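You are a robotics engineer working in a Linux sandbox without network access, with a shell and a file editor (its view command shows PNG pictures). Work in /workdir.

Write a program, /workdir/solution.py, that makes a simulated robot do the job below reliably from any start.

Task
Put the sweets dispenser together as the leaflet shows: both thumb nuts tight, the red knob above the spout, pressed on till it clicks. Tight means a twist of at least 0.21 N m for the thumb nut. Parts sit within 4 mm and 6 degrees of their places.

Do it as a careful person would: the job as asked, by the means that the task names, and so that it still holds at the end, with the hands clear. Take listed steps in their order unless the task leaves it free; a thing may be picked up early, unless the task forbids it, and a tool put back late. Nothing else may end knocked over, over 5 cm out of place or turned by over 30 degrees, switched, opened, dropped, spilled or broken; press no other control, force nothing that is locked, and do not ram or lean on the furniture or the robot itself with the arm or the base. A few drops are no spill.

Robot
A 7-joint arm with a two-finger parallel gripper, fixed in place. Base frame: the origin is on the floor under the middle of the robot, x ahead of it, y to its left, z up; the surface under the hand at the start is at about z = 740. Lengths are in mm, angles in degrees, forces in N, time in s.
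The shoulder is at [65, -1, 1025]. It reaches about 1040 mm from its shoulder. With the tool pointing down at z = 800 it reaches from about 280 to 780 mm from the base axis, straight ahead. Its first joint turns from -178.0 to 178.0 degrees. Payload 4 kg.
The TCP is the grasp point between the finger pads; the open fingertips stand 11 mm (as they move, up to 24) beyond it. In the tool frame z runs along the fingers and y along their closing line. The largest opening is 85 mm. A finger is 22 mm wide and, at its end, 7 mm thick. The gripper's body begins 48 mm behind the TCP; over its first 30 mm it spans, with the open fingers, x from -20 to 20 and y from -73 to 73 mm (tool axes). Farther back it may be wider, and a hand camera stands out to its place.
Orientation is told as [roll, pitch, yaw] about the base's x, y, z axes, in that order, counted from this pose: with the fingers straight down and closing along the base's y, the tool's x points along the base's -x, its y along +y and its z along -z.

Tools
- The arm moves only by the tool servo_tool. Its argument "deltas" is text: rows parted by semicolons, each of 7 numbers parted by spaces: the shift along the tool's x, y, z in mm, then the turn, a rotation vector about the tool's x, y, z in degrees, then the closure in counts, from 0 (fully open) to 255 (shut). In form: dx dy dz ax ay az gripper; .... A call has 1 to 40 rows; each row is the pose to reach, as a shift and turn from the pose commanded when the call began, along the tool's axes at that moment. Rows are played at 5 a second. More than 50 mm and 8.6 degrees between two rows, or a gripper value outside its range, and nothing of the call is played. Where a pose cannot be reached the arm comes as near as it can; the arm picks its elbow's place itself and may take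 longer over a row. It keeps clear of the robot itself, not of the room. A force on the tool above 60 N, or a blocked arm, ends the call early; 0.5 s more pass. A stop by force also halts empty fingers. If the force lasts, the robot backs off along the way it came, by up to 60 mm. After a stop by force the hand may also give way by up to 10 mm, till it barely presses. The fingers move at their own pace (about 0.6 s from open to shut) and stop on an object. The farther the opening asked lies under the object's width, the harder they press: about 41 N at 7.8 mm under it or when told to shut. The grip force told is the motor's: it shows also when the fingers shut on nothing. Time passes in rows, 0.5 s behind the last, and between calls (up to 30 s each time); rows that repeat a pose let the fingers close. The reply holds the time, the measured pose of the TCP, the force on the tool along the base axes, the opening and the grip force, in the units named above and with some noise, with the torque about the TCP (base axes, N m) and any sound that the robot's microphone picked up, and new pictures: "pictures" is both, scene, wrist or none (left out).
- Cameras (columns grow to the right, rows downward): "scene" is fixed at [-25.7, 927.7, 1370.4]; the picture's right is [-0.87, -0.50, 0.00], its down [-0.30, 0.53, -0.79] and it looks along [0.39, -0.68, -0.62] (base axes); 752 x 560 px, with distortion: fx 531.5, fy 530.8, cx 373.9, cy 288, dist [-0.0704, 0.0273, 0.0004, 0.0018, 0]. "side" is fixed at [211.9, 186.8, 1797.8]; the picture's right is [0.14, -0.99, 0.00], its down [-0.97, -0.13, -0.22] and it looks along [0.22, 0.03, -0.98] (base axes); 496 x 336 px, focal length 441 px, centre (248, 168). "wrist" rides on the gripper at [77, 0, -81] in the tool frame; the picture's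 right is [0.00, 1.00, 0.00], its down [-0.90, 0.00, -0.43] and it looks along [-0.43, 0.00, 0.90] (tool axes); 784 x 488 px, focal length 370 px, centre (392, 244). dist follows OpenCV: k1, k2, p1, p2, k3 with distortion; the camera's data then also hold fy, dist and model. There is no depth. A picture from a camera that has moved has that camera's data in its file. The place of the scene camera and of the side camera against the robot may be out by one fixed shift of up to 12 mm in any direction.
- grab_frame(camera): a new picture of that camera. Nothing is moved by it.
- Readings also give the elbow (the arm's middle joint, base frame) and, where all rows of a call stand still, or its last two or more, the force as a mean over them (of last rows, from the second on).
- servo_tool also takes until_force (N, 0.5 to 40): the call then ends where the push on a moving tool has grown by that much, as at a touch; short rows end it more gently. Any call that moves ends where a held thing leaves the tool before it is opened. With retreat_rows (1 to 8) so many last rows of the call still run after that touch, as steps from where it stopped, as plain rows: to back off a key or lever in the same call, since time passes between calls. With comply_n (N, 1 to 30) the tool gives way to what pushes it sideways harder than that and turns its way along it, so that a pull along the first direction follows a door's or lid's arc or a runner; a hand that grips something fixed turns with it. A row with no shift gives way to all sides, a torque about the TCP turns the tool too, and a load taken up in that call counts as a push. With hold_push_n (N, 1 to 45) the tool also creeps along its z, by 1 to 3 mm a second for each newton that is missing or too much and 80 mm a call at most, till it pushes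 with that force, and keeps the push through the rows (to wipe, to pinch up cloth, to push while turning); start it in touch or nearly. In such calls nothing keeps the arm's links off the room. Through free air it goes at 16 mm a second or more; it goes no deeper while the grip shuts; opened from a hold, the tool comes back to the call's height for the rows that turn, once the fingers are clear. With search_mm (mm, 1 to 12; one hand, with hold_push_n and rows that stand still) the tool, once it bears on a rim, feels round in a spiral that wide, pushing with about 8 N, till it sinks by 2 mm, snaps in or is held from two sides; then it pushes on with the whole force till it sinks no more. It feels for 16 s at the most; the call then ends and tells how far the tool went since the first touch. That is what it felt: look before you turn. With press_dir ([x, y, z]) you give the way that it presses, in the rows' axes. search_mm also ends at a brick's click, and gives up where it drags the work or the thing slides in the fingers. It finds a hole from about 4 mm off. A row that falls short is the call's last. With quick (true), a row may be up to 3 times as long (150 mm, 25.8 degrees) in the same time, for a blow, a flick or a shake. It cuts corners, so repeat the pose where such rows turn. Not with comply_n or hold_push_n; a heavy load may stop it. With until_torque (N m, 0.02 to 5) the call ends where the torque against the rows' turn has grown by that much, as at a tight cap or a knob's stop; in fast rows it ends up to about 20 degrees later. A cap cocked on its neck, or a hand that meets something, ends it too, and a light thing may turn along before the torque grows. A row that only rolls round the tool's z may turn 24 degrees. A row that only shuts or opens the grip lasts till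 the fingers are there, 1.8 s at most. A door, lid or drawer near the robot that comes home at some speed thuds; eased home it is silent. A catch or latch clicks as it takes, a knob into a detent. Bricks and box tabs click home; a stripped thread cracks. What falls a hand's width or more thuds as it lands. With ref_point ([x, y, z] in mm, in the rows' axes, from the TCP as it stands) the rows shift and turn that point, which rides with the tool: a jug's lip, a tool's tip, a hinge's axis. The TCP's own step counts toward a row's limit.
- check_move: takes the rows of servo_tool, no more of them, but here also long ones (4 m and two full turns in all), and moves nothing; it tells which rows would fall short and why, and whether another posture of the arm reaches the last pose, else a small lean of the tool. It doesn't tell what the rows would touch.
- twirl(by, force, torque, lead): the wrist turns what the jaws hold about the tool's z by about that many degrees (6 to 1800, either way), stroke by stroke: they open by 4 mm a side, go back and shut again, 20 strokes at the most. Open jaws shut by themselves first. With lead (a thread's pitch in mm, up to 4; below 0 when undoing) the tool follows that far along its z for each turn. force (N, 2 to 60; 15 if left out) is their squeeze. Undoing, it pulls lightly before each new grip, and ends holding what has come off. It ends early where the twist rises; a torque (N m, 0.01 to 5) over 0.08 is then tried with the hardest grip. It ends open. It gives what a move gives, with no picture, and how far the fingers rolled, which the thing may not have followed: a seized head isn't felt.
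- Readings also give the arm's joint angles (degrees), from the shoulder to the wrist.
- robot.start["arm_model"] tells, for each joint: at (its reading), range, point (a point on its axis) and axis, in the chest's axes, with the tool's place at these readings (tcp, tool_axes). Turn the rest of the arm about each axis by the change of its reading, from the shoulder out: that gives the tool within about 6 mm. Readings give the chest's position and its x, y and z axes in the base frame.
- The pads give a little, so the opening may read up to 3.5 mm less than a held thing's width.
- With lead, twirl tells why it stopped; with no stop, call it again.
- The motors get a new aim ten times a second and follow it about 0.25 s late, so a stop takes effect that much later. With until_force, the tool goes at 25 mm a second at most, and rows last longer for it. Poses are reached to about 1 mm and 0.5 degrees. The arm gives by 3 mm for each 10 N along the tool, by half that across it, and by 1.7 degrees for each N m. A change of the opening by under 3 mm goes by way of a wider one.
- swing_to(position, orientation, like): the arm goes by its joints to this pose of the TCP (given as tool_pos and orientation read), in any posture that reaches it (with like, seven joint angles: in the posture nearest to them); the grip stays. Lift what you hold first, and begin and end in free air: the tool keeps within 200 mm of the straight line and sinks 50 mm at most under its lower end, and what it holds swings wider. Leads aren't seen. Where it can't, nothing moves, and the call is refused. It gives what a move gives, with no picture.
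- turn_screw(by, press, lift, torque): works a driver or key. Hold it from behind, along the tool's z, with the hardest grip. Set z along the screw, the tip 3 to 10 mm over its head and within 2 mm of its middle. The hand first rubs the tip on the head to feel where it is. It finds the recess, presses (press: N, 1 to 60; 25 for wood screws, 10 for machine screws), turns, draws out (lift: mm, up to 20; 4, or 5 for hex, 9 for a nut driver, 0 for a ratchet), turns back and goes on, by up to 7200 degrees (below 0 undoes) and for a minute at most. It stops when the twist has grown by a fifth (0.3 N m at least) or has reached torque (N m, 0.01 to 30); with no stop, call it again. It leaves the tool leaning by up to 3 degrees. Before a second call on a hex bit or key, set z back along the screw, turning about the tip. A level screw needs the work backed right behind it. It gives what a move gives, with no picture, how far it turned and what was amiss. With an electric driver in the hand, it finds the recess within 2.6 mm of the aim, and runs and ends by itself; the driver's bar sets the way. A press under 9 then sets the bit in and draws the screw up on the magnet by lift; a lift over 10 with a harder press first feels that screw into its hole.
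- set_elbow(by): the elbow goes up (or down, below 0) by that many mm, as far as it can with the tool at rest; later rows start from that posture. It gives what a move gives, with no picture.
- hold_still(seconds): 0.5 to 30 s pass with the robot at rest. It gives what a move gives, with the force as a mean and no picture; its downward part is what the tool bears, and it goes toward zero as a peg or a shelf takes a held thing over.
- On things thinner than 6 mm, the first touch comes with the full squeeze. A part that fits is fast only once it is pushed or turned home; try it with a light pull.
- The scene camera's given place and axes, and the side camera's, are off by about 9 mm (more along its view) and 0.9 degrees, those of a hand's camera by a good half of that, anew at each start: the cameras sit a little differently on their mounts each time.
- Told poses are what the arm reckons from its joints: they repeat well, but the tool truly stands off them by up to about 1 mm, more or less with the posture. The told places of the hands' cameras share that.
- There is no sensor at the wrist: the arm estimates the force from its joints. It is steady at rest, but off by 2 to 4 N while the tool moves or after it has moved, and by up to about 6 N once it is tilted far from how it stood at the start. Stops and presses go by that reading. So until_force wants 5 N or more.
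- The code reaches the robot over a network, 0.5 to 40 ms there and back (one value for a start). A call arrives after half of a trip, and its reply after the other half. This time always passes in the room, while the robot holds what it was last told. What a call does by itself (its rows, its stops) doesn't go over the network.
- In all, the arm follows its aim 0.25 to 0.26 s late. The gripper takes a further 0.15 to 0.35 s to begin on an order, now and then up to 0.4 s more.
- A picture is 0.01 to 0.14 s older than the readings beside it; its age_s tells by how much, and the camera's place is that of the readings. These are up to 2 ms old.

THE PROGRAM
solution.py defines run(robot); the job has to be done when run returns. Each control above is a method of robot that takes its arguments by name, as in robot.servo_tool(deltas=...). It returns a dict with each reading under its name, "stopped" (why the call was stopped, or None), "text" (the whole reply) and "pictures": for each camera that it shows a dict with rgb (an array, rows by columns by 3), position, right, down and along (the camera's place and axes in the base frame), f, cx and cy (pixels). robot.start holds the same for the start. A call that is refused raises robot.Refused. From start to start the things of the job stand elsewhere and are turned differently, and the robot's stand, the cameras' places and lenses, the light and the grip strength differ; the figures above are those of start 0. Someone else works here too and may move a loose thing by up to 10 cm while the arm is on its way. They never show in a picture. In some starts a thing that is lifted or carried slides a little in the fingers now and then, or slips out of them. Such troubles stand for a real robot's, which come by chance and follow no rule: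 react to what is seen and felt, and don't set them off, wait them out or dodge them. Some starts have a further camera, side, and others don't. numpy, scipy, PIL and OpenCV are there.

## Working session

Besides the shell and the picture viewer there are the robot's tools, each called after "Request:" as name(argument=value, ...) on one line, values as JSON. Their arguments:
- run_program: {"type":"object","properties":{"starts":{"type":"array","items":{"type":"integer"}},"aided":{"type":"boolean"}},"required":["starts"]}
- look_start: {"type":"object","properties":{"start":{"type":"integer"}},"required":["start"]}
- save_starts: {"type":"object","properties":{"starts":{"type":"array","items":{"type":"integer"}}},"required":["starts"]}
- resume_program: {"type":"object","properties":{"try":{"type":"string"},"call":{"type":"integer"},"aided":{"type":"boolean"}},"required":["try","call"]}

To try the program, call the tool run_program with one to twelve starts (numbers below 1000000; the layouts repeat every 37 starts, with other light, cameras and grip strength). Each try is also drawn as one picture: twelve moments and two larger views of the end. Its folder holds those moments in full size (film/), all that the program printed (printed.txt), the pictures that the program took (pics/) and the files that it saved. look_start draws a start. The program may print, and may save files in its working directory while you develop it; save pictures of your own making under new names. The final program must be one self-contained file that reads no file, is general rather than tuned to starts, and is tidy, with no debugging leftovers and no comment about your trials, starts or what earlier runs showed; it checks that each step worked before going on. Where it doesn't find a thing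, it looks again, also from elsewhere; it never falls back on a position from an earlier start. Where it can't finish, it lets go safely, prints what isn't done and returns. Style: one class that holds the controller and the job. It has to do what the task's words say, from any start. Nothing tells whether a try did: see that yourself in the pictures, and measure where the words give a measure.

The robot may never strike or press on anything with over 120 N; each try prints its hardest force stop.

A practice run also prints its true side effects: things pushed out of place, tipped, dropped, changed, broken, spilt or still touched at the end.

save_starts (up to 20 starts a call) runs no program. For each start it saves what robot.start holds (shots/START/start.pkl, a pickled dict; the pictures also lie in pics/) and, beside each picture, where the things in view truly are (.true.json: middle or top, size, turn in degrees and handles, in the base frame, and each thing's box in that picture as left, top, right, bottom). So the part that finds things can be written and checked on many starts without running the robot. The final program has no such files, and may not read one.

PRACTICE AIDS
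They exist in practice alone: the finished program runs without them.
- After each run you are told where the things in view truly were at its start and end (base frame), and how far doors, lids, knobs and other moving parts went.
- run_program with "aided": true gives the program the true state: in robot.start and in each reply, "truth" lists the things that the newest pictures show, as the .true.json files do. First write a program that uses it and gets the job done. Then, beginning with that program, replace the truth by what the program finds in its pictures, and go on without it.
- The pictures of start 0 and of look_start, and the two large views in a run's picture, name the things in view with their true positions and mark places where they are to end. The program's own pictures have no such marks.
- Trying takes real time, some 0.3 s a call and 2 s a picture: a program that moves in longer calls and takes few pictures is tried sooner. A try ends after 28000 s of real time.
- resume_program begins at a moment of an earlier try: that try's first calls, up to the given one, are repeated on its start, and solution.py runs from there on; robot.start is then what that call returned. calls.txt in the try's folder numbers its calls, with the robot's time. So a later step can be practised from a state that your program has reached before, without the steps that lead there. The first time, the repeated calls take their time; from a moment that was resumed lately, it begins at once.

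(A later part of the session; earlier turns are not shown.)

```bash
cd /workdir; cat dev/src/p2.py dev/src/p3.py
```

```text
# ---------------------------------------------------------------- pictures

def project(view, points):
    seen = apply(inv(view.camera), points)
    return seen[..., :2] / np.maximum(seen[..., 2:], 1) * view.focal + view.centre


def sample(image, pixels):
    """The image's values at the pixels; zero outside the image."""
    grid = pixels.reshape(len(pixels), -1, 2).astype(np.float32)
    values = cv2.remap(image, grid, None, cv2.INTER_LINEAR)
    return values.reshape(pixels.shape[:-1] + image.shape[2:])


def visible(view, model, frame, screens=(), border=6):
    """The indices of the model's edge points that the view shows; screens are (shape, pose)."""
    eye = view.camera[:3, 3]
    own_eye, points = apply(inv(frame), eye), apply(frame, model.points)
    rays, pixels = unit(own_eye - model.points), project(view, points)
    shown = ((rays * model.left).sum(1) * (rays * model.right).sum(1) <= 0)
    shown &= np.abs((rays * model.along).sum(1)) < 0.95
    shown &= (points - eye) @ view.camera[:3, 2] > 20
    shown &= ((pixels > border) & (pixels < np.array(view.image.shape[1::-1]) - border)).all(1)
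    index = np.flatnonzero(shown)
    for other, place in [(model, frame), *screens]:
        points = apply(inv(place) @ frame, model.points[index] + 0.4 * model.out[index])
        index = index[~hidden(other.opaque, points, apply(inv(place), eye))]
    return index


def match(view, points, along, reach):
    """Look for an edge within reach pixels across each edge point.

    Gives the offsets in pixels, their weights, and how each offset changes as its point moves.
    """
    pixels = project(view, points)
    tangent = unit(project(view, points + 0.1 * along) - pixels)
    normal = tangent[:, ::-1] * [1, -1]
    steps = np.arange(-reach - 1.5, reach + 1.6, 0.5)
    track = pixels[:, None] + steps[:, None] * normal[:, None]
    profile = sum(sample(view.image, track + k * tangent[:, None]) for k in (-1.5, 0, 1.5)) / 3
    slope, steps = norm(profile[:, 2:] - profile[:, :-2], axis=2), steps[2:-2]
    before, here, after = slope[:, :-2], slope[:, 1:-1], slope[:, 2:]
    merit = ((here >= before) & (here > after)) * np.minimum(here, 30)
    merit *= np.exp(-0.5 * (steps / (0.6 * reach)) ** 2)
    best = np.arange(len(points)), merit.argmax(1)
    a, b, c = before[best], here[best], after[best]
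    weight = np.clip((b - 3) / 12, 0, 1) * (merit[best] > 0)
    offset = np.where(weight > 0, steps[best[1]] + (a - c) / np.minimum(a - 2 * b + c, -1e-6) / 4, 0)
    seen, normal = apply(inv(view.camera), points), normal * view.focal
    change = np.c_[normal, -(normal * seen[:, :2]).sum(1) / seen[:, 2]] / seen[:, 2:]
    return offset, weight, change @ view.camera[:3, :3].T


def robust_step(rows, offsets, weights, scale, spread, done):
    """The least-squares step that outliers do not sway; spread and done describe the prior."""
    step = np.zeros(len(spread))
    for _ in range(5):
        weighted = rows.T * weights / (1 + ((offsets - rows @ step) / scale) ** 2) / (2 * scale) ** 2
        step = np.linalg.solve(weighted @ rows + np.diag(spread ** -2.0),
                               weighted @ offsets - done / spread ** 2)
    return step



def silhouette(view, model, frame, grow=4):
    """Where the model covers the picture, grown by some pixels."""
    mask = np.zeros(view.image.shape[:2], np.uint8)
    for solid in model.solids:
        pixels = project(view, apply(frame, solid)).clip(-9000, 9000).round().astype(np.int32)
        cv2.fillConvexPoly(mask, cv2.convexHull(pixels), 1)
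    return cv2.dilate(mask, np.ones((2 * grow + 1, 2 * grow + 1), np.uint8)) > 0


def colours(image):
    """How much each pixel is red, yellow, blue, the table top's green, or any other thing."""
    logs = np.log(cv2.GaussianBlur(image, (0, 0), 0.8) + 25)
    tint = logs[..., ::2] - logs[..., 1:2]      # red and blue against green
    bright = logs[..., 1] > math.log(95)
    greenest = bright & (tint[..., 0] < np.percentile(tint[bright][:, 0], 10))
    tint -= np.median(tint[greenest], axis=0)
    grey = np.float32([0.16, 0.08])             # as seen from the table's tint
    pale, off = [tint @ axis / (grey @ grey) for axis in (grey, grey[::-1] * [1, -1])]
    slope = np.hypot(*[cv2.Sobel(logs.mean(2), cv2.CV_32F, *axis) for axis in ((1, 0), (0, 1))]) / 8
    count, patches = cv2.connectedComponents(np.uint8((pale < 0.75) & (np.abs(off) < 0.45)
                                                      & (slope < 0.025)), connectivity=4)
    sure = np.bincount(patches[bright & (pale < 0.25)], minlength=count)
    top = np.uint8((sure > np.maximum(150, 0.15 * np.bincount(patches.ravel())))[patches] & (patches > 0))
    green = np.exp(logs[..., 1] - np.median(logs[greenest][:, 1])) * (1 - pale)     # less the sheen
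    doubt = (pale > 0.3) & (green < 0.62)       # a shadow, or a white wall that the table tints
    maps = {'any': np.maximum(1 - cv2.dilate(top, np.ones((3, 3), np.uint8)), 0.6 * doubt),
            'green': top * (pale < 0.35)}
    hue = np.degrees(np.arctan2(tint[..., 1] - grey[1], tint[..., 0] - grey[0]))
    for name, middle, width in (('red', -26, 36), ('yellow', -84, 22), ('blue', 135, 30)):
        maps[name] = (norm(tint - grey, axis=2) - 0.12) * 8 * (np.abs(hue - middle) < width)
    return {name: np.float32(values.clip(0, 1)) for name, values in maps.items()}


def from_above(view, image, height, cell):
    """The image laid out on a level plane; rows go along x, columns along y, from -REACH on."""
    grid = np.array([[0, cell, -REACH], [cell, 0, -REACH], [0, 0, height], [0, 0, 1]])
    lens = np.vstack([np.c_[np.diag(view.focal), view.centre], Z])
    return cv2.warpPerspective(image, lens @ inv(view.camera)[:3] @ grid, (int(2 * REACH / cell),) * 2,
                               flags=cv2.INTER_NEAREST | cv2.WARP_INVERSE_MAP)


def footprint(model, axes, cell):
    """A pattern that counts the cells under the model for it, and those round them against it."""
    margin, half = max(2, round(model.radius / 8 / cell)), math.ceil(model.radius / cell)
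    mask = np.zeros((2 * (half + margin) + 1,) * 2, np.uint8)
    for solid in model.solids:
        corners = (solid - model.middle) @ axes[1::-1].T / cell + half + margin
        cv2.fillConvexPoly(mask, cv2.convexHull(np.int32(corners * 16)), 1, shift=4)
    whole = cv2.morphologyEx(mask, cv2.MORPH_CLOSE, np.ones((3, 3), np.uint8))
    cv2.fillPoly(whole, cv2.findContours(whole, cv2.RETR_EXTERNAL, cv2.CHAIN_APPROX_SIMPLE)[0], 1)
    ring = cv2.dilate(whole, np.ones((2 * margin + 1,) * 2, np.uint8)) - whole
    return np.float32(mask / mask.sum() - ring / ring.sum())


def outline_height(model, frame):
    """The height at which the posed model's outline, seen from above, is widest."""
    rim = apply(frame, model.rim)
    spans = norm(rim[:, :2] - rim[:, :2].mean(0), axis=1)
    return rim[spans > spans.max() - 1.5, 2].max()


def footprint_matches(chart, cell, model, rest):
    """Scores and poses at which the footprint of a model that rests so suits the chart."""
    margin = np.ones((int(model.radius / cell),) * 2, np.uint8)
    left, top, width, height = cv2.boundingRect(cv2.dilate(np.uint8(chart > 0.25), margin))
    for yaw in range(0, 360, 10 if model.radius < 100 else 3) if width else []:
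        frame = turn(yaw * Z) @ rest
        scores = cv2.filter2D(chart[top:top + height, left:left + width], -1,
                              footprint(model, frame[:3, :3], cell), borderType=cv2.BORDER_CONSTANT)
        for _ in range(3):
            _, score, _, spot = cv2.minMaxLoc(scores)
            cv2.circle(scores, spot, int(model.radius / cell), -1, -1)
            place = np.array([spot[1] + top, spot[0] + left]) * cell - REACH
            yield score, shifted(frame, np.r_[place - apply(frame, model.middle)[:2], 0])


def distinct(thing, matches, count):
    """The best of the scored poses that are not nearly the same as a better one."""
    kept = []
    for score, frame in sorted(matches, key=lambda entry: -entry[0]):
        if score < 0.2 or len(kept) == count:
            break
        if not any(shift < thing.shape.radius / 2 and angle < 35
                   for shift, angle in (mismatch(thing, frame, other) for _, other in kept)):
            kept.append((score, frame))
    return kept

class Assembler:
    """The controller of the arm and the job that it does."""

    def __init__(self, robot):
        self.robot = robot
        self.closure = 0
        self.sounds = ''
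        self.bias = np.zeros(3)     # what the camera's told place adds to the tool's told place
        self.note(robot.start)
        model, chest = robot.start['arm_model'], np.array(robot.start['chest axes']).T
        self.limits = np.array(model['range'])
        self.home = Record(joints=np.array(model['at']), tool=self.tool,
                           axes=unit(np.array(model['axis']) @ chest.T),
                           points=np.array(model['point']) @ chest.T + robot.start['chest position'])
        points = self.home.points
        self.shoulder = np.r_[points[0, :2], points[1, 2]]
        self.upper_arm, self.forearm = norm(points[3] - points[1]), norm(points[5] - points[3])
        self.hand_length = norm(self.tool[:3, 3] - points[5])
        self.mount = np.eye(4)      # the wrist camera's true pose in its told frame
        self.things = catalogue()
        self.table = np.zeros((260, 260), np.uint8)     # the cells of 10 mm seen to be table top
        self.edges = np.zeros((0, 3))                   # the lines round these cells
        self.walls = np.zeros((0, 3))                   # those that the arm must stay within
        self.held = None            # the thing in the fingers
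        self.hold = None            # its pose in the tool frame
        self.grip = Record(width=OPEN)
        self.least = 0.0            # the opening under which the fingers are empty

    # ------------------------------------------------------------ kinematics

    def forward(self, joints):
        """For rows of joint angles: the tool's places and axes, the joints' axes and places."""
        count = len(joints)
        axes, shift = np.tile(np.eye(3), (count, 1, 1)), np.zeros((count, 3))
        hinges, places = np.zeros((2, count, 7, 3))
        for i, (axis, point) in enumerate(zip(self.home.axes, self.home.points)):
            hinges[:, i], places[:, i] = axes @ axis, axes @ point + shift
            axes = axes @ rot((joints[:, i, None] - self.home.joints[i]) * axis)
            shift = places[:, i] - axes @ point
        return axes @ self.home.tool[:3, 3] + shift, axes @ self.home.tool[:3, :3], hinges, places

    def stretch(self, tool):
        """The vector from the shoulder to the wrist."""
        return tool[:3, 3] - self.hand_length * tool[:3, 2] - self.shoulder

    def posture(self, tool):
        """The cost and the joint angles of the best posture for a tool pose; inf if it has none."""
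        a, b, stretch = self.upper_arm, self.forearm, self.stretch(tool)
        length = norm(stretch)
        if not 245 < length < a + b - 4:
            return math.inf, None
        swivels = np.array([0, -20, 20, -40, 40, -60, 60])
        ahead, swivel = stretch / length, np.radians(swivels)[:, None]
        up, rise = unit(Z - ahead * ahead[2]), math.acos((a * a + length ** 2 - b * b) / (2 * a * length))
        upper = math.cos(rise) * ahead + math.sin(rise) * (np.cos(swivel) * up
                                                           + np.sin(swivel) * np.cross(ahead, up))
        fore = (stretch - a * upper) / b
        hinge = unit(np.cross(upper, fore))

        def euler(m):
            angles = np.degrees(np.c_[np.arctan2(m[:, 1, 2], m[:, 0, 2]),
                                      np.arccos(np.clip(m[:, 2, 2], -1, 1)),
                                      np.arctan2(m[:, 2, 1], -m[:, 2, 0])])
            return angles, angles * [1, -1, 1] + [180, 0, 180]

        shoulder = euler(np.stack([np.cross(hinge, upper), hinge, upper], 2))
        wrist = euler(np.stack([np.cross(hinge, fore), hinge, fore], 1) @ tool[:3, :3] @ rot(180 * Z))
        elbow = np.degrees(np.arccos((upper * fore).sum(1)))
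        joints = wrap(np.vstack([np.c_[s * [1, 1, -1], elbow, w * [-1, 1, -1]]
                                 for s in shoulder for w in wrist]))
        for _ in range(5):
            place, axes, hinges, places = self.forward(joints)
            error = np.c_[(tool[:3, 3] - place) / 300,
                          np.radians(rotvec(tool[:3, :3] @ axes.transpose(0, 2, 1)))]
            rates = np.concatenate([np.cross(hinges, place[:, None] - places) / 300, hinges], 2)
            damped = rates.transpose(0, 2, 1) @ rates + 1e-4 * np.eye(6)
            joints = wrap(joints + np.degrees(rates @ np.linalg.solve(damped, error[..., None]))[..., 0])
        play = np.minimum(joints - self.limits[:, 0], self.limits[:, 1] - joints)
        cost = (np.tile(np.abs(swivels), 4) + (np.maximum(0, 25 - play) ** 2).sum(1) / 10
                + 0.3 * np.abs(joints[:, 4]) + 0.2 * np.abs(joints[:, 2]) + 0.05 * np.abs(joints[:, 6]))
        cost[(play.min(1) < 4) | (norm(error, axis=1) > 0.01)
             | (self.wall_room(places[:, 3]) < 110)] = math.inf
        return cost.min(), joints[cost.argmin()]

    def within_reach(self, tool, longest):
        """The pose, moved level towards or away from the shoulder as far as the arm needs."""
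        stretch = self.stretch(tool)
        span = [math.sqrt(max(length ** 2 - stretch[2] ** 2, 200 ** 2)) for length in (260, longest)]
        flat = stretch * [1, 1, 0]
        return shifted(tool, unit(flat) * np.clip(norm(flat), *span) - flat)

    # ------------------------------------------------------------ plain moves

    def note(self, reply):
        self.reply = reply
        self.sounds += str(reply.pop('heard', ''))
        axes = Rotation.from_euler('xyz', reply['orientation'], degrees=True).as_matrix()
        self.tool = pose(reply['tool_pos'] + self.bias, axes @ DOWN)
        self.joints = np.array(reply['joint angles'], float)
        self.opening = float(np.clip(reply['gripper_width'], 0, OPEN))
        return reply

    def rows(self, poses, closures=None):
        steps = [inv(self.tool) @ p for p in poses]
        return '; '.join('%.2f %.2f %.2f %.3f %.3f %.3f %d' % (*s[:3, 3], *rotvec(s[:3, :3]), c)
                         for s, c in zip(steps, closures or [self.closure] * len(poses)))

    def check(self, reply):
        """Note a move's reply, and see that what was held is still there; True if it ran to its end."""
        self.note(reply)
        if self.held and ('left the tool' in reply['text'] or self.opening < self.least):
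            thing, self.held = self.held, None
            thing.pose, thing.fell = self.tool @ self.hold, True
            raise RuntimeError('the %s slipped out of the fingers' % thing.name)
        return not reply['stopped'] and 'out of reach' not in reply['text']

    def play(self, poses, closures=None, **options):
        return self.check(self.robot.servo_tool(deltas=self.rows(poses, closures), **options))

    def follow(self, path):
        """Go through the poses in free air; True if the last one was reached."""
        poses = [p for a, b in zip([self.tool, *path], path) for p in between(a, b)]
        for first in range(0, len(poses), 18):
            part = poses[first:first + 18]
            if not self.play(between(self.tool, part[0]) + part[1:] + part[-1:]):
                return False
        return True

    def move(self, tool, exact=False):
        """Go straight to the pose; with exact, take out what error is left."""
        done = self.follow([tool])
        for _ in range(3 * (done and exact)):
            shift, angle = apart(self.tool, tool)
            if shift < 0.2 and angle < 0.12:
                break
            self.play([tool] * 2)
        return done

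    def feel(self, tool, force=7, step=2.0):
        """Go slowly towards the pose till something is touched; True if nothing was."""
        while True:
            poses = between(self.tool, tool, step, 2)
            if not self.play(poses[:40], until_force=force):
                return False
            if len(poses) <= 40:
                return True

    def fingers(self, opening):
        self.closure = round(255 * (1 - min(opening, OPEN) / OPEN))
        self.play([self.tool] * 3)

    # ------------------------------------------------------------ moves that keep clear

    def hand(self, opening=None):
        return hand_shape(round(self.opening if opening is None else opening))

    def placed(self, *but):
        """The things whose poses are known, without the held one and those named."""
        return [t for t in self.things.values()
                if t.pose is not None and all(t is not other for other in (self.held, *but))]

    def wall_room(self, points):
        return -(points[:, :2] @ self.walls[:, :2].T + self.walls[:, 2]).max(1, initial=-math.inf)

    def off_table(self, spot):
        return (self.edges @ [*spot[:2], 1]).max()

    def room_for(self, model, frame, things):
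        """The room between a posed model and the table, what lies beyond it, and the things."""
        rim = apply(frame, model.rim)
        return min(rim[:, 2].min() - TABLE, self.wall_room(rim).min(),
                   *(room(model, frame, t.shape, t.pose) for t in things))

    def room_at(self, tool):
        """The room that the hand and what it holds have at a tool pose."""
        movers = [(self.hand(), tool)]
        if self.held:
            movers.append((self.held.shape, tool @ self.hold))
        return min(self.room_for(model, frame, self.placed()) for model, frame in movers)

    def attainable(self, tool):
        """Whether the arm can hold a pose at ease, with plenty of room round the hand."""
        return self.posture(tool)[0] < 90 and self.room_at(tool) > 35

    def route(self, goal, joints, height):
        """A way up to the height, round the base, and down to the goal."""
        ends = []
        for tool, wrist in ((self.tool, self.joints[6]), (goal, joints[6])):
            (lean, yaw), side = lean_and_yaw(tool), bearing(tool[:3, 3] - self.shoulder)
            ends.append(np.r_[side, norm((tool[:3, 3] - self.shoulder)[:2]), max(height, tool[2, 3]),
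                              wrist + wrap(yaw - side - 180 - wrist), rot(-side * Z) @ lean])
        a, b = ends
        span = np.abs(b - a) * [max(a[1], b[1]) / 57, 1, 1, 5, 5, 5, 5]
        level_way = np.linspace(a, b, 2 + int(norm(span) / 35))
        rise, fall = [np.linspace(end, np.r_[end[:2], tool[2, 3], end[3:]],
                                  1 + math.ceil((end[2] - tool[2, 3]) / 35))[1:]
                      for end, tool in ((a, self.tool), (b, goal))]
        longest = max(715, norm(self.stretch(self.tool)), norm(self.stretch(goal)))
        path = []
        for side, radius, z, spin, *lean in [*rise[::-1], *level_way, *fall][1:-1]:
            axes = rot(side * Z) @ rot(lean) @ rot((spin + 180) * Z) @ DOWN
            place = self.shoulder * [1, 1, 0] + rot(side * Z) @ [radius, 0, z]
            path.append(self.within_reach(pose(place, axes), longest))
        return path + [goal]

    def clear(self, path, margin):
        """Whether the path keeps the margin; less will do near ends that have less room."""
        ends = [(tool, self.room_at(tool)) for tool in (self.tool, path[-1])]
        for tool in path:
            need = min(margin, *(gap - 3 + 0.15 * apart(tool, end)[0] for end, gap in ends))
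            if self.room_at(tool) < need:
                return False
        return True

    def cruising_height(self, goal):
        """A height that clears the loose things, wherever someone may have put them."""
        if norm((goal - self.tool)[:2, 3]) < 50:
            return TABLE
        tops = [apply(t.pose, t.shape.rim)[:, 2].max() for t in self.placed() if t.grips and not t.done]
        hang = apply(self.hold, self.held.shape.rim)[:, 2].max() if self.held else 0
        return max(tops, default=TABLE) + 15 + max(hang, 25)

    def playable(self, path):
        """Whether the arm, choosing its elbow's place itself, gets along the path."""
        thinned = path[::-math.ceil(len(path) / 40)][::-1]
        return 'would fall short' not in self.robot.check_move(deltas=self.rows(thinned))

    def travel(self, goal, onward=()):
        """Go to the goal without touching anything, in a posture that also reaches onward."""
        cost, joints = self.posture(goal)
        if cost == math.inf:
            raise RuntimeError('a pose is out of reach')
        for _ in range(4):
            heights = np.arange(self.cruising_height(goal), 1300, 25)
            routes = (self.route(goal, joints, height) for height in heights)
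            path = next((p for p in routes if self.clear(p, 30)), None)
            if not (path and self.playable(path + list(onward))):
                path = self.swing_over(goal, heights[heights > 900][::2])
            if not path:
                self.rise(self.tool[2, 3] + 80)
            elif self.follow(path):
                return
            elif self.reply['stopped']:
                raise RuntimeError('the move was stopped: %s' % self.reply['stopped'])
        raise RuntimeError('there is no free way for the arm')

    def rise(self, height):
        self.move(self.within_reach(shifted(self.tool, max(0, height - self.tool[2, 3]) * Z), 720))

    def joint_way(self, corners, step):
        """Joint angles, and the tool's poses at them, along straight lines through the corners."""
        joints = np.vstack([np.linspace(a, b, 1 + math.ceil(np.abs(b - a).max() / step))[1:]
                            for a, b in zip(corners, corners[1:])])
        return joints, [pose(*frame) for frame in zip(*self.forward(joints)[:2])]

    def swing_over(self, goal, heights):
        """Change the arm's posture while it is raised at the shoulder; gives the way on to the goal."""
        for height, above in product(heights, (120, 40, 200, 0)):
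            over = self.within_reach(shifted(goal, above * Z), 725)
            last = self.posture(over)[1]
            if last is None:
                continue
            raised = np.array([self.joints, last])
            places, _, hinges, points = self.forward(raised)
            rates = np.radians(np.cross(hinges[:, 1], places - points[:, 1])[:, 2])
            raised[:, 1] += np.clip(np.maximum(height - places[:, 2], 0) / rates, -45, 45)
            corners = [self.joints, *raised, last]
            if self.clear(self.joint_way(corners, 5)[1] + between(over, goal), 32):
                if all(self.swing(*step) for step in zip(*self.joint_way(corners, 60))):
                    return between(self.tool, goal)
                break
        return None

    def swing(self, joints, tool):
        angles = Rotation.from_matrix(tool[:3, :3] @ DOWN).as_euler('xyz', degrees=True)
        try:
            reply = self.robot.swing_to(position=tool[:3, 3].tolist(), orientation=angles.tolist(),
                                        like=joints.tolist())
        except self.robot.Refused:
            return False
        return self.check(reply)
```

```bash
cd /workdir; cat dev/src/p4.py dev/src/p4b.py; cat dev/m11.py dev/harness.py dev/build.py dev/ld.py dev/ed.py
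```

```text
    # ------------------------------------------------------------ seeing

    def look(self):
        """A new picture of the wrist camera."""
        picture = self.robot.grab_frame(camera='wrist')['pictures']['wrist']
        axes = Rotation.from_matrix(np.c_[picture['right'], picture['down'], picture['along']])
        told = pose(picture['position'], axes.as_matrix())
        self.bias += (told @ inv(CAMERA) - self.tool)[:3, 3]
        self.note(self.reply)
        image = picture['rgb'].astype(np.float32)
        image = cv2.GaussianBlur(image * (130 / np.median(image.mean(2))), (0, 0), 0.7)
        return Record(told=told, camera=told @ self.mount, image=image, tool=self.tool, hand=self.hand(),
                      focal=np.array([picture['f'], picture.get('fy', picture['f'])]),
                      centre=np.array([picture['cx'], picture['cy']]) - 0.5)

    def screens(self, view, thing):
        """What may hide a thing in a view."""
        near = [(t.shape, t.pose) for t in self.placed(thing) if t.name != 'leaflet']
        if self.held and self.held is not thing:
            near.append((self.held.shape, view.tool @ self.hold))
        return [(view.hand, view.tool)] + near

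    def fit(self, thing, frame, views, spread, reaches=(6, 4, 3, 2, 2), pivot=None, axes=np.eye(3)):
        """Fit the thing's edges to the views, from a pose that is off by about spread.

        spread holds shifts and turns about the pivot, along the axes; six more values let the
        camera's mount be fitted too.  Gives the pose and the share of edges found.
        """
        model, spread = thing.shape, np.maximum(spread, 1e-3)
        done, pivot = np.zeros(len(spread)), frame[:3, 3] if pivot is None else pivot
        for reach in reaches:
            rows, offsets, weights, trust = [], [], [], []
            for view in views:
                view.camera = view.told @ self.mount
                index = visible(view, model, frame, self.screens(view, thing))
                if len(index) < 8:
                    continue
                points = apply(frame, model.points[index])
                offset, weight, change = match(view, points, model.along[index] @ frame[:3, :3].T, reach)
                rows.append(np.hstack([np.c_[change @ a, np.radians(np.cross(points - p, change)) @ a]
                                       for p, a in ((pivot, axes),
                                                    (view.camera[:3, 3], -view.told[:3, :3]))]))
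                offsets.append(offset)
                weights.append(weight)
                trust += [min(1, 40 / len(index))] * len(index)     # a view's errors go together
            if not rows:
                return frame, 0.0
            rows, offsets, weights = np.vstack(rows), np.hstack(offsets), np.hstack(weights)
            step = robust_step(rows[:, :len(spread)], offsets, weights * trust, reach / 4, spread, done)
            done += step
            frame = pose(pivot + axes @ step[:3], rot(axes @ step[3:6])) @ pose(-pivot) @ frame
            pivot = pivot + axes @ step[:3]
            if len(step) > 6:
                self.mount = shifted(self.mount, step[6:9], step[9:])
        close = np.abs(offsets) < np.maximum(1.2, 0.5 * norm(rows[:, :3], axis=1))
        return frame, np.sum(close & (weights > 0.2)) / (len(offsets) + 6)

    def viewpoint(self, target, distance, yaw, tilt):
        """The tool pose from which the camera sees the target; it looks straight down at tilt 25."""
        axes = rot(yaw * Z) @ rot(tilt * Y) @ DOWN
        return pose(target - axes @ apply(CAMERA, distance * Z), axes)

    def look_at(self, target, distance, spin, tilt):
        """A view of the target from about there, the camera spun so far from the far side."""
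        for spun, more, farther in product((0, -20, 20), (0, 10, -10, 20, -20), (0, 50, 120)):
            tool = self.viewpoint(target, distance + farther, bearing(target) + 180 + spin + spun,
                                  tilt + more)
            if self.attainable(tool):
                self.travel(tool)
                return [self.overview()]
        return []

    def calibrate(self):
        """Fit the stand and the camera's mount together, from views all round the stand."""
        stand, views, share = self.things['stand'], [], 0
        for spin, tilt in ((-130, 0), (-90, 20), (-45, -5), (0, 10), (45, 25), (90, -10), (130, 10)):
            views += self.look_at(apply(stand.pose, [0, -35, 50]), 290, spin, tilt)
        views.sort(key=lambda view: abs(wrap(lean_and_yaw(view.tool)[1] - 180
                                             - bearing(stand.pose[:3, 3]))))
        spread = [8, 8, 1.5, 0.1, 0.1, 3, 6, 6, 10, 0.7, 0.7, 0.7]
        for count in range(1, len(views) + 1):
            stand.pose, share = self.fit(stand, stand.pose, views[:count], spread[:6 * min(count, 2)],
                                         (16, 12, 8, 6, 4, 3, 2, 2))
        if share < 0.65 or len(views) < 4:
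            raise RuntimeError('the stand is not where it was')
        return views

    # ------------------------------------------------------------ finding

    def overview(self):
        """Look, sort the picture's colours, and add the table top in it to the known one."""
        view = self.look()
        view.colours = colours(view.image)
        seen = np.uint8(from_above(view, view.colours['green'], TABLE, 10))
        self.table |= cv2.morphologyEx(seen, cv2.MORPH_OPEN, np.ones((3, 3), np.uint8))
        if np.count_nonzero(self.table) < 100:
            raise RuntimeError('the table is not in view')
        outline = cv2.approxPolyDP(cv2.convexHull(cv2.findNonZero(self.table)), 2, True)
        hull = ConvexHull(outline[:, 0, ::-1] * 10.0 - REACH)
        lengths = norm(np.diff(hull.points[hull.simplices], axis=1)[:, 0], axis=1)
        self.edges = hull.equations
        self.walls = self.edges[(self.edges[:, 2] < -180) & (lengths > 70)]
        return view

    def survey(self, radius=600, tilt=25, spacing=28):
        """Pictures from high above, all along the table, without leaving it."""
        self.rise(1120)
        views, spots = [], {side: rot(side * Z) @ [radius, 0, TABLE] for side in range(-120, 125, 4)}
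        while True:
            tools = {side: self.viewpoint(spot, 540, side + 180, tilt) for side, spot in spots.items()
                     if self.wall_room(spot[None])[0] > 170 and self.off_table(spot) < 30}
            sides = sorted(tools, key=lambda side: abs(side - bearing(self.tool[:3, 3])))
            side = next((s for s in sides if self.attainable(tools[s])), None)
            if side is None:
                return views
            self.travel(tools[side])
            views.append(self.overview())
            spots = {s: spot for s, spot in spots.items() if abs(s - side) >= spacing}

    def chart(self, thing, views, height, cell):
        """A map of the places that the views show as covered, some in the thing's colour."""
        alike = [t for t in self.placed(thing)
                 if thing.colour in ('any', t.colour) or t.name in ('leaflet', 'ticket')]
        corners, sums = cv2.convexHull(cv2.findNonZero(self.table))[:, 0, ::-1] * 10.0 - REACH, 0
        for view in views:
            view.camera = view.told @ self.mount
            shown = ~np.any([silhouette(view, view.hand, view.tool, 10)]
                            + [silhouette(view, t.shape, t.pose, 2) for t in alike], 0)
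            layers = np.dstack([view.colours['any'], view.colours[thing.colour], shown])
            layers = from_above(view, layers * shown[..., None], height, cell)
            eye = view.camera[:3, 3]            # only what is seen against the table counts
            table = eye[:2] + (corners - eye[:2]) * (eye[2] - height) / (eye[2] - TABLE)
            sums = sums + layers * cv2.fillConvexPoly(np.zeros(layers.shape, np.uint8),
                                                      np.int32((table[:, ::-1] + REACH) / cell), (1, 1, 1))
        covered, coloured = np.moveaxis(sums[..., :2] / np.maximum(sums[..., 2:], 1), 2, 0)
        return np.float32(covered ** 2 * np.minimum(1, 2 * coloured) + 0.2 * (sums[..., 2] == 0))

    def best_views(self, thing, frame, views):
        """The four views that show most of the posed thing."""
        return sorted(views, key=lambda view: -len(visible(view, thing.shape, frame,
                                                           self.screens(view, thing)))
                      / apart(view.camera, frame)[0])[:4]

    def match_on_table(self, thing, views, rests):
        """The best match for a thing that lies in one of the ways: its merit and its pose."""
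        model, best = thing.shape, (0, None)
        cell = max(2.5, model.radius / 25)
        for rest in rests:
            chart = self.chart(thing, views, outline_height(model, rest), cell)
            for score, frame in distinct(thing, footprint_matches(chart, cell, model, rest), 8):
                if thing.name == 'leaflet' and frame[:2, 1] @ frame[:2, 3] < 0:
                    continue                    # it faces the robot
                near = self.best_views(thing, frame, views)
                frame, share = self.fit(thing, frame, near, [10, 10, 0, 0, 0, 8], WIDE)
                if thing.fell:
                    frame, share = self.fit(thing, frame, near, [3, 3, 4, 5, 5, 5], WIDE[1:])
                best = max(best, (share + score / 2, frame), key=lambda match: match[0])
        return best

    def find(self, thing, views):
        """Search the views for a thing; True if it is found."""
        if thing.name == 'ticket' and not thing.fell:
            return self.find_ticket(thing, self.things['rest'], views)
        for lift in (0, 11) if thing.fell else (0,):
            rests = [shifted(rest, lift * Z) for rest in (thing.rests if thing.fell else [thing.usual])]
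            merit, frame = self.match_on_table(thing, views, rests)
            if merit > (0.6 if thing.name == 'stand' else 0.75):
                thing.pose = frame
                return True
        return False

    def find_ticket(self, ticket, rest, views):
        """The ticket leans in the slot of its rest; the two are looked for as one."""
        known, ticket.pose, rest.pose = (ticket.pose, rest.pose), None, None
        merit, frame = self.match_on_table(self.things['rest with ticket'], views, [rest.usual])
        if merit < 0.75:
            ticket.pose, rest.pose = known
            return False
        rest.pose = frame
        frames = [frame @ turn(yaw * Z) @ LEANING for yaw in (0, 180)]
        near = self.best_views(ticket, frames[0], views)
        ticket.pose, share = max((self.fit(ticket, f, near, [2, 0.7, 0.3, 2, 0, 1], WIDE[1:],
                                           axes=frame[:3, :3]) for f in frames),
                                 key=lambda result: result[1])
        return share > 0.4

    def search(self, things, views):
        """Find the things in the views or, failing that, in new ones from other places."""
        for radius, tilt in ((None, None), (500, 10), (700, 30), (600, 15)):
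            if radius:
                views = views[-8:] + self.survey(radius, tilt)
            things = [thing for thing in things if not self.find(thing, views)]
            if not things:
                return
        raise LookupError('the %s is nowhere to be seen' % things[0].name)

    def take_stock(self):
        """Find the leaflet and the stand, calibrate the camera, and find the loose things."""
        views = [self.overview(), *self.survey()]
        self.search([self.things['leaflet'], self.things['stand']], views)
        views += self.calibrate()
        self.find(self.things['leaflet'], views)
        self.search(self.loose(), views)

    def loose(self):
        """The parts that are not yet in place, those first that are easiest to tell."""
        return sorted((t for t in self.things.values() if t.grips and not t.done),
                      key=lambda t: (t.colour == 'any', t.name == 'housing', -t.shape.radius))

    def close_views(self, target, count):
        places = ((320, 0, 25), (260, 45, 0), (260, -60, 0))
        return [view for place in places[:count] for view in self.look_at(target, *place)]

    def views_round(self, target):
        """Slanting views from close by, which show what way round a fallen part lies."""
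        return [view for spin in (-135, -45, 45, 135) for view in self.look_at(target, 190, spin, -15)]

    def find_at_seat(self, thing):
        """Look whether a part is at or near its seat, straight or askew."""
        seat = self.seat(thing)
        views = self.close_views(apply(seat, thing.shape.middle), 3)
        if views:
            self.follow_stand(views, thing)
        starts = [thing.pose, seat, shifted(seat, 5 * seat[:3, 2]), seat @ thing.turns[1]]
        frame, share = max((self.fit(thing, f, views, [4, 4, 4, 6, 6, 6], WIDE) for f in starts),
                           key=lambda result: result[1])
        if share > 0.55:
            thing.pose = frame
        return share > 0.55

    def locate(self, thing):
        """Find a part afresh from close by; if it has gone, search the whole table for it."""
        if thing.fell and norm((thing.pose - self.seat(thing))[:2, 3]) < 50 and self.find_at_seat(thing):
            return
        for _ in range(2):
            target = np.r_[apply(thing.pose, thing.shape.middle)[:2], TABLE + 15]
            if self.find(thing, self.close_views(target, 2 + thing.fell)):
                if thing.fell:
                    self.find(thing, self.views_round(apply(thing.pose, thing.shape.middle)))
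                return
            views = self.survey()
            for other in self.loose():
                self.find(other, views)
            self.search([thing], views)
        raise RuntimeError('the %s cannot be made out' % thing.name)
class Job(Dev):
    quiet=True; told=set()
    def fit(s,thing,frame,views,*a,**k):
        new,share=Assembler.fit(s,thing,frame,views,*a,**k); who=sys._getframe(1).f_code.co_name
        if who in('place_again','inspect','follow_stand','confirm'): s.show(who,views[-1],thing,share,new,frame,a,k)
        return new,share
    def overview(s):
        v=super().overview(); s.dump('over',v,table=s.table); cv2.imwrite('v%03d_over.jpg'%s.shots,v.rgb[::-1,::-1,::-1]); v.n=s.shots
        for t in v.truth or []:
            n,P=true_pose(t); T=[x for x in s.things.values() if n in x.name and x.pose is not None and x is not s.held]
            if T:
                d=min(norm(apply(x.pose,x.shape.middle)[:2]-t['centre'][:2]) for x in T)
                if d>20 and (n,tuple(t['centre'])) not in s.told: s.told.add((n,tuple(t['centre']))); print('  TRUTH moved',n,t['centre'],t['yaw'],t['tilt'],round(d))
        return v
    def match_on_table(s,thing,views,rests):
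        m,f=super().match_on_table(thing,views,rests); e=''
        if f is not None:
            c=apply(f,thing.shape.middle); T=[t for v in views for t in v.truth or [] if NAMES[t['name']] in thing.name]
            e='at %s up %s yaw %.0f'%(c.round(0),f[2,:3].round(2),bearing(f[:3,1])-90)
            if T: t=min(T,key=lambda t:norm(c-t['centre'])); e+=' err %s tyaw %s tilt %s'%((c-t['centre']).round(0),t['yaw'],t['tilt'])
        print('  find',thing.name,'v%s'%[v.n for v in views][-3:],'%.2f'%m,e); return m,f
    def calibrate(s):
        V=super().calibrate(); print('cal',len(V),s.mount[:3,3].round(1)); return V
    def plan(s,thing,*a):
        t=time.process_time(); p=super().plan(thing,*a)
        print('  plan',thing.name,p and '%d (grip %d w%.0f, %d, %d)'%(p.cost,p.grip.cost,p.grip.width,slant(-(p.start@p.grip.tool)[:3,2]),slant(-(p.goal@p.grip.tool)[:3,2])),'cpu %.0f'%(time.process_time()-t)); return p
    def offer(s,spin):
        r=super().offer(spin); print('  offer',r,'short %.1f'%s.shortfall(),s.reply['force']); return r
    def grope(s):
        p=s.tool; super().grope(); print('  grope',(s.tool-p)[:3,3].round(1),'short %.1f'%s.shortfall(),s.reply['text'][:0],s.reply['stopped'])
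    def seated(s,thing):
        r=super().seated(thing); d=inv(s.seat(thing))@thing.pose
        if norm(d[:3,3])<30: print('  seated',r,d[:3,3].round(1),np.round(mismatch(thing,thing.pose,s.seat(thing)),1))
        return r
    def attempt(s,thing):
        s.mark(thing.name+str(s.robot.n)); return super().attempt(thing)
    def back_off(s):
        print('  at t',s.reply['t'],'call',s.robot.n,'tool',s.tool[:3,3].round(0),'open',s.opening); return super().back_off()
def run(robot):
    a=Job(robot,STATE)
    if STATE: a.take_stock=lambda:None; inst=a.install; a.install=lambda t: t.done or inst(t)
    out=sys.stdout; sys.stdout=open('log.txt','w',buffering=1)
    try: a.assemble()
    finally:
        sys.stdout.close(); sys.stdout=out
        L=open('log.txt').read().split('\n'); print('placed',sum(t.done for t in a.things.values()),[l for l in L if l.startswith(('Setback','Stopped'))][:12])


# ======================================================= dev harness
import sys, pickle, time
np.set_printoptions(suppress=True)
import time, base64, zlib
NAMES={'catch dish':'dish','wheel housing':'housing','paddle wheel':'wheel','sweets hopper':'hopper','hopper baffle':'baffle','hopper lid':'lid','sweets ticket':'ticket','dispenser knob':'knob','dispenser stand':'stand','ticket rest':'rest','leaflet':'leaflet','thumb nut':'nut'}
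def true_pose(t):
    n=NAMES[t['name']]; R=rot(t['yaw']*Z); p=np.array(t['centre'],float); p[2]=TABLE
    if n=='stand': p+=R@[0,44,0]
    if n=='wheel': p+=R@[0,9.8,18.7]; R=R@rot(30*Y)
    if n=='ticket': p[2]+=5
    return n,pose(p,R)
def draw(view,items,scale=1):
    im=np.clip(view.image,0,255).astype(np.uint8)
    if scale!=1: im=cv2.resize(im,None,fx=scale,fy=scale,interpolation=cv2.INTER_CUBIC)
    for (model,frame,screens),col in zip(items,[(255,0,255)]+[(0,255,255)]*20):
        for u in (project(view,apply(frame,model.points[visible(view,model,frame,screens)]))+.5)*scale-.5:
            cv2.circle(im,tuple(np.round(u*16).astype(int)),10,col,-1,cv2.LINE_AA,4)
    return im
class Proxy:
    def __init__(s,r): s.r=r; s.n=0; s.start=r.start; s.Refused=r.Refused; s.truth=r.start.get('truth'); s.pic=None
    def __getattr__(s,k):
        f=getattr(s.r,k)
        def g(**a):
            s.n+=1; r=f(**a)
            if r.get('pictures'): s.truth=r.get('truth'); s.pic=r['pictures'].get('wrist')
            if r.get('stopped') and 'as much as was asked' not in r['stopped']: print('   [%d %s stopped: %s]'%(s.n,k,r['stopped'][:200]))
            if 'out of reach' in r['text']: print('   [%d out of reach]'%s.n)
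            if 'would fall short' in r: print('   [%d check: %s]'%(s.n,r['would fall short'][:160]))
            if k=='swing_to': print('   [%d swing]'%s.n)
            for key in r:
                if 'sound' in key or 'heard' in key: print('   [%d %s: %s]'%(s.n,key,r[key]))
            return r
        return g
class Dev(Assembler):
    def __init__(s,robot,state=None):
        s.shots=0; s.bias=np.zeros(3)
        if state is None: super().__init__(Proxy(robot))
        else:
            d=pickle.loads(zlib.decompress(base64.b64decode(state))); s.robot=Proxy(robot); s.robot.n=d.pop('n')
            s.things=catalogue(); held=d.pop('held')
            for k,v in d.pop('things').items(): vars(s.things[k]).update(v)
            vars(s).update(d); s.held=held and s.things[held]
            if 'tool_pos' in robot.start: s.note(robot.start)
    def mark(s,name,extra=None):
        d={k:v for k,v in vars(s).items() if k not in('robot','things','held','reply')}
        d.update(n=s.robot.n,held=s.held and s.held.name,extra=extra,things={k:{a:b for a,b in vars(t).items() if a in('pose','done','fell','fast')} for k,t in s.things.items()})
        pickle.dump(d,open('mark_%s.pkl'%name.replace(' ','_'),'wb')); print('== mark',name,'call',s.robot.n,'t',s.reply.get('t'),'cpu %.0f'%time.process_time())
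    def look(s):
        v=super().look(); v.truth=s.robot.truth; v.opening=s.opening; v.rgb=s.robot.pic['rgb']; return v
    def dump(s,tag,view,**more):
        s.shots+=1
        d={k:v for k,v in vars(view).items() if k in('told','camera','tool','focal','centre','truth','opening','rgb')}
        d.update(more,mount=s.mount,held=s.held and s.held.name,hold=s.hold,poses={k:t.pose for k,t in s.things.items()})
        pickle.dump(d,open('v%03d_%s.pkl'%(s.shots,tag.replace(' ','_')),'wb'))
    quiet=False
    def fit(s,thing,frame,views,*a,**k):
        new,share=super().fit(thing,frame,views,*a,**k)
        if not s.quiet: s.show(sys._getframe(1).f_code.co_name,views[-1],thing,share,new,frame,a,k)
        return new,share
    def show(s,tag,view,thing,share,frame=None,old=None,a=None,k=None):
        if frame is None: frame=old=view.tool@s.hold if thing is s.held else thing.pose
        s.dump(tag+'_'+thing.name,view,frame=frame,name=thing.name,old=old,args=a,kw=k)
        items=[(thing.shape,frame,s.screens(view,thing))]+[(t.shape,t.pose,s.screens(view,t)) for t in s.placed(thing) if t.name=='stand' and 0]
        cv2.imwrite('v%03d_%s_%s.jpg'%(s.shots,tag,thing.name.replace(' ','_')),draw(view,items)[::-1,::-1,::-1])
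        err=''
        for t in view.truth or []:
            n,P=true_pose(t)
            if n in thing.name:
                c=apply(frame,(thing.shape.rim.min(0)+thing.shape.rim.max(0))/2)
                if norm(c-t['centre'])<30: err=' err %s yaw %.1f tilt %s'%((c-t['centre']).round(1),wrap(bearing(frame[:3,1])-90-t['yaw'],180 if len(thing.turns)<12 else 30),t['tilt'])
        print('  v%03d %s %s %.2f d %s %s%s'%(s.shots,tag,thing.name,share,(frame-old)[:3,3].round(1),rotvec(frame[:3,:3]@old[:3,:3].T).round(1),err))
    def from_truth(s,truth):
        for t in truth:
            n,P=true_pose(t)
            if n=='nut': n='left nut' if s.things['left nut'].pose is None or apart(s.things['left nut'].pose,P)[0]<5 else 'right nut'
            s.things[n].pose=P
    def refind(s,thing):
        s.fingers(80); s.move(s.within_reach(shifted(s.tool,60*Z),720))
        p=thing.pose[:3,3]*[1,1,0]+TABLE*Z; old=thing.pose; thing.pose=None
        s.travel(s.within_reach(s.viewpoint(p,480,bearing(p)+180,25),710))
        T=[t for t in s.look().truth if NAMES[t['name']] in thing.name]
        t=min(T,key=lambda t:norm(np.array(t['centre'])[:2]-p[:2])+3*abs(t['centre'][2]-750)); print('  refound',t)
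        thing.pose=true_pose(t)[1]
    def retry(s,name,job):
        for k in range(4):
            try: return job()
            except LookupError as e:
                print('  !!',e,'t',s.reply['t']); s.refind(s.things[name])
        raise RuntimeError('gave up')
import sys,glob,pickle,zlib,base64
# build.py [main.py [mark.pkl]]
src=''.join(open(f).read() for f in sorted(glob.glob('/workdir/dev/src/p*.py')))
open('/workdir/dev/core.py','w').write(src+open('/workdir/dev/harness.py').read())
if len(sys.argv)>1 and sys.argv[1]=='final': open('/workdir/solution.py','w').write(src)
elif len(sys.argv)>1:
    st='None'
    if len(sys.argv)>2:
        raw=open(sys.argv[2],'rb').read(); st=repr(base64.b64encode(zlib.compress(raw)).decode()); print('resume call',pickle.loads(raw)['n'])
    open('/workdir/solution.py','w').write(src+open('/workdir/dev/harness.py').read()+'\nSTATE='+st+'\n'+open(sys.argv[1]).read())
from core import *
import glob,os
class R: 
    start=pickle.load(open('/workdir/shots/0/start.pkl','rb')); Refused=Exception
A=Dev(R())
def loadv(f):
    d=pickle.load(open(f,'rb')); v=Record(**d); im=d['rgb'].astype(np.float32)
    v.image=cv2.GaussianBlur(im*(130/np.median(im.mean(2))),(0,0),.7); v.hand=hand_shape(round(d['opening'])); v.file=os.path.basename(f)
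    return v
def setup(v):
    A.mount=v.mount; A.held=v.held and A.things[v.held]; A.hold=v.hold; A.tool=v.tool; A.opening=v.opening
    for k,p in v.poses.items(): A.things[k].pose=p
def sheet(ims,out='/workdir/dev/m.png',cols=2):
    h=max(i.shape[0] for i in ims); w=max(i.shape[1] for i in ims)
    ims=[np.pad(i,((0,h-i.shape[0]),(0,w-i.shape[1]),(0,0))) for i in ims]
    while len(ims)%cols: ims.append(ims[0]*0)
    cv2.imwrite(out,np.vstack([np.hstack(ims[i:i+cols]) for i in range(0,len(ims),cols)])[...,::-1])
def label(im,t):
    im=np.ascontiguousarray(im); cv2.putText(im,t,(4,16),0,.55,(255,255,0),1,cv2.LINE_AA); return im
def from_mark(path):
    class R: start={}; Refused=Exception
    return Dev(R(),base64.b64encode(zlib.compress(open(path,'rb').read())).decode())
def sub(p,old,new):
    p='/workdir/dev/src/%s.py'%p if '.' not in p else p
    s=open(p).read(); assert s.count(old)>=1,(p,old); open(p,'w').write(s.replace(old,new))
def cut(p,a,b,new):
    p='/workdir/dev/src/%s.py'%p if '.' not in p else p
    s=open(p).read(); i=s.index(a); j=s.index(b,i) if b else len(s); open(p,'w').write(s[:i]+new+s[j:])
```

```bash
cd /workdir; cp -r dev/src dev/src_ctx5; cat dev/m12.py; ls runs | tail -15; ls runs/033_start4; head -c 6000 runs/033_start4/printed.txt
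```

```text
def run(robot):
    a=Dev(robot,STATE); nut=a.things['left nut']
    def rolled(angle,z=2): return shifted(a.seat(nut) @ nut.grips[0].tool, z * Z, angle * Z)
    a.fingers(33); a.move(rolled(30),exact=True)
    for kw in (dict(force=15,torque=.33),dict(force=40,torque=.33),dict(force=15,torque=.27)):
        a.move(rolled(30)); r=a.note(robot.twirl(by=60,lead=1,**kw)); print(kw,' | '.join(l for l in r['text'].split('\n') if not l.startswith(('joint','elbow','chest','tool_pos'))))
    for rep in range(2):
        a.move(rolled(30),exact=True); a.fingers(0); print('grip',a.reply['finger_force'],a.opening,a.reply['ft_torque']); out=[]
        for k in range(14):
            a.play([rolled(30-3*(k+1))]*2); out.append((round(bearing((inv(rolled(0))@a.tool)[:3,0]),1),a.reply['ft_torque'][2],round(a.opening,1)))
        print(out); a.fingers(33)
031_start0
031_start13
031_start22
031_start27
032_start12
032_start15
032_start19
032_start22
032_start27
032_start3
032_start4
032_start6
032_start8
032_start9
033_start4
calls.txt
film
film.png
printed.txt
solution.py
{'force': 15, 'torque': 0.33} t: 696.3 | orientation: [0.1, -0.3, -74.8] | force: [-0.4, -1.3, 2.1] | mean force: [-0.53, -1.43, 1.84] | ft_torque: [0.25, -0.01, 0.01] | gripper_width: 41.5 | finger_force: 0.1 | fingers rolled: 60.0 | strokes: 1
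{'force': 40, 'torque': 0.33} t: 706.3 | orientation: [0.0, 0.1, -75.1] | force: [-2.2, -0.6, -0.4] | mean force: [-2.03, -0.34, -0.36] | ft_torque: [0.07, -0.23, 0.03] | gripper_width: 41.5 | finger_force: 0.1 | fingers rolled: 60.0 | strokes: 1
{'force': 15, 'torque': 0.27} t: 716.5 | orientation: [0.1, 0.3, -75.1] | force: [-0.3, 0.5, 0.8] | mean force: [-0.32, 0.4, 0.91] | ft_torque: [-0.08, 0.08, 0.1] | gripper_width: 41.5 | finger_force: 0.0 | fingers rolled: 60.0 | strokes: 1
grip 19.5 27.6 [0.09, -0.01, 0.1]
[(-27.3, 0.3, 27.6), (-24.1, 0.27, 27.9), (-20.8, 0.08, 27.9), (-18.1, 0.24, 27.9), (-14.9, 0.18, 27.9), (-12.1, 0.07, 27.6), (-8.6, 0.05, 27.6), (-6.4, 0.08, 27.3), (-3.3, 0.25, 27.3), (0.1, 0.27, 27.3), (2.9, 0.27, 27.6), (6.0, 0.12, 27.6), (9.0, 0.09, 27.9), (12.0, 0.27, 27.9)]
grip 19.9 27.3 [0.23, -0.07, 0.27]
[(-27.6, 0.23, 27.6), (-23.8, 0.18, 27.6), (-21.0, 0.28, 27.9), (-17.8, 0.13, 27.9), (-15.0, 0.09, 27.9), (-12.0, 0.06, 27.6), (-9.0, 0.03, 27.6), (-5.9, 0.01, 27.3), (-3.4, 0.12, 27.3), (-0.3, 0.45, 27.3), (3.3, 0.17, 27.6), (5.7, 0.29, 27.6), (8.8, 0.22, 27.9), (12.3, 0.1, 27.9)]
```

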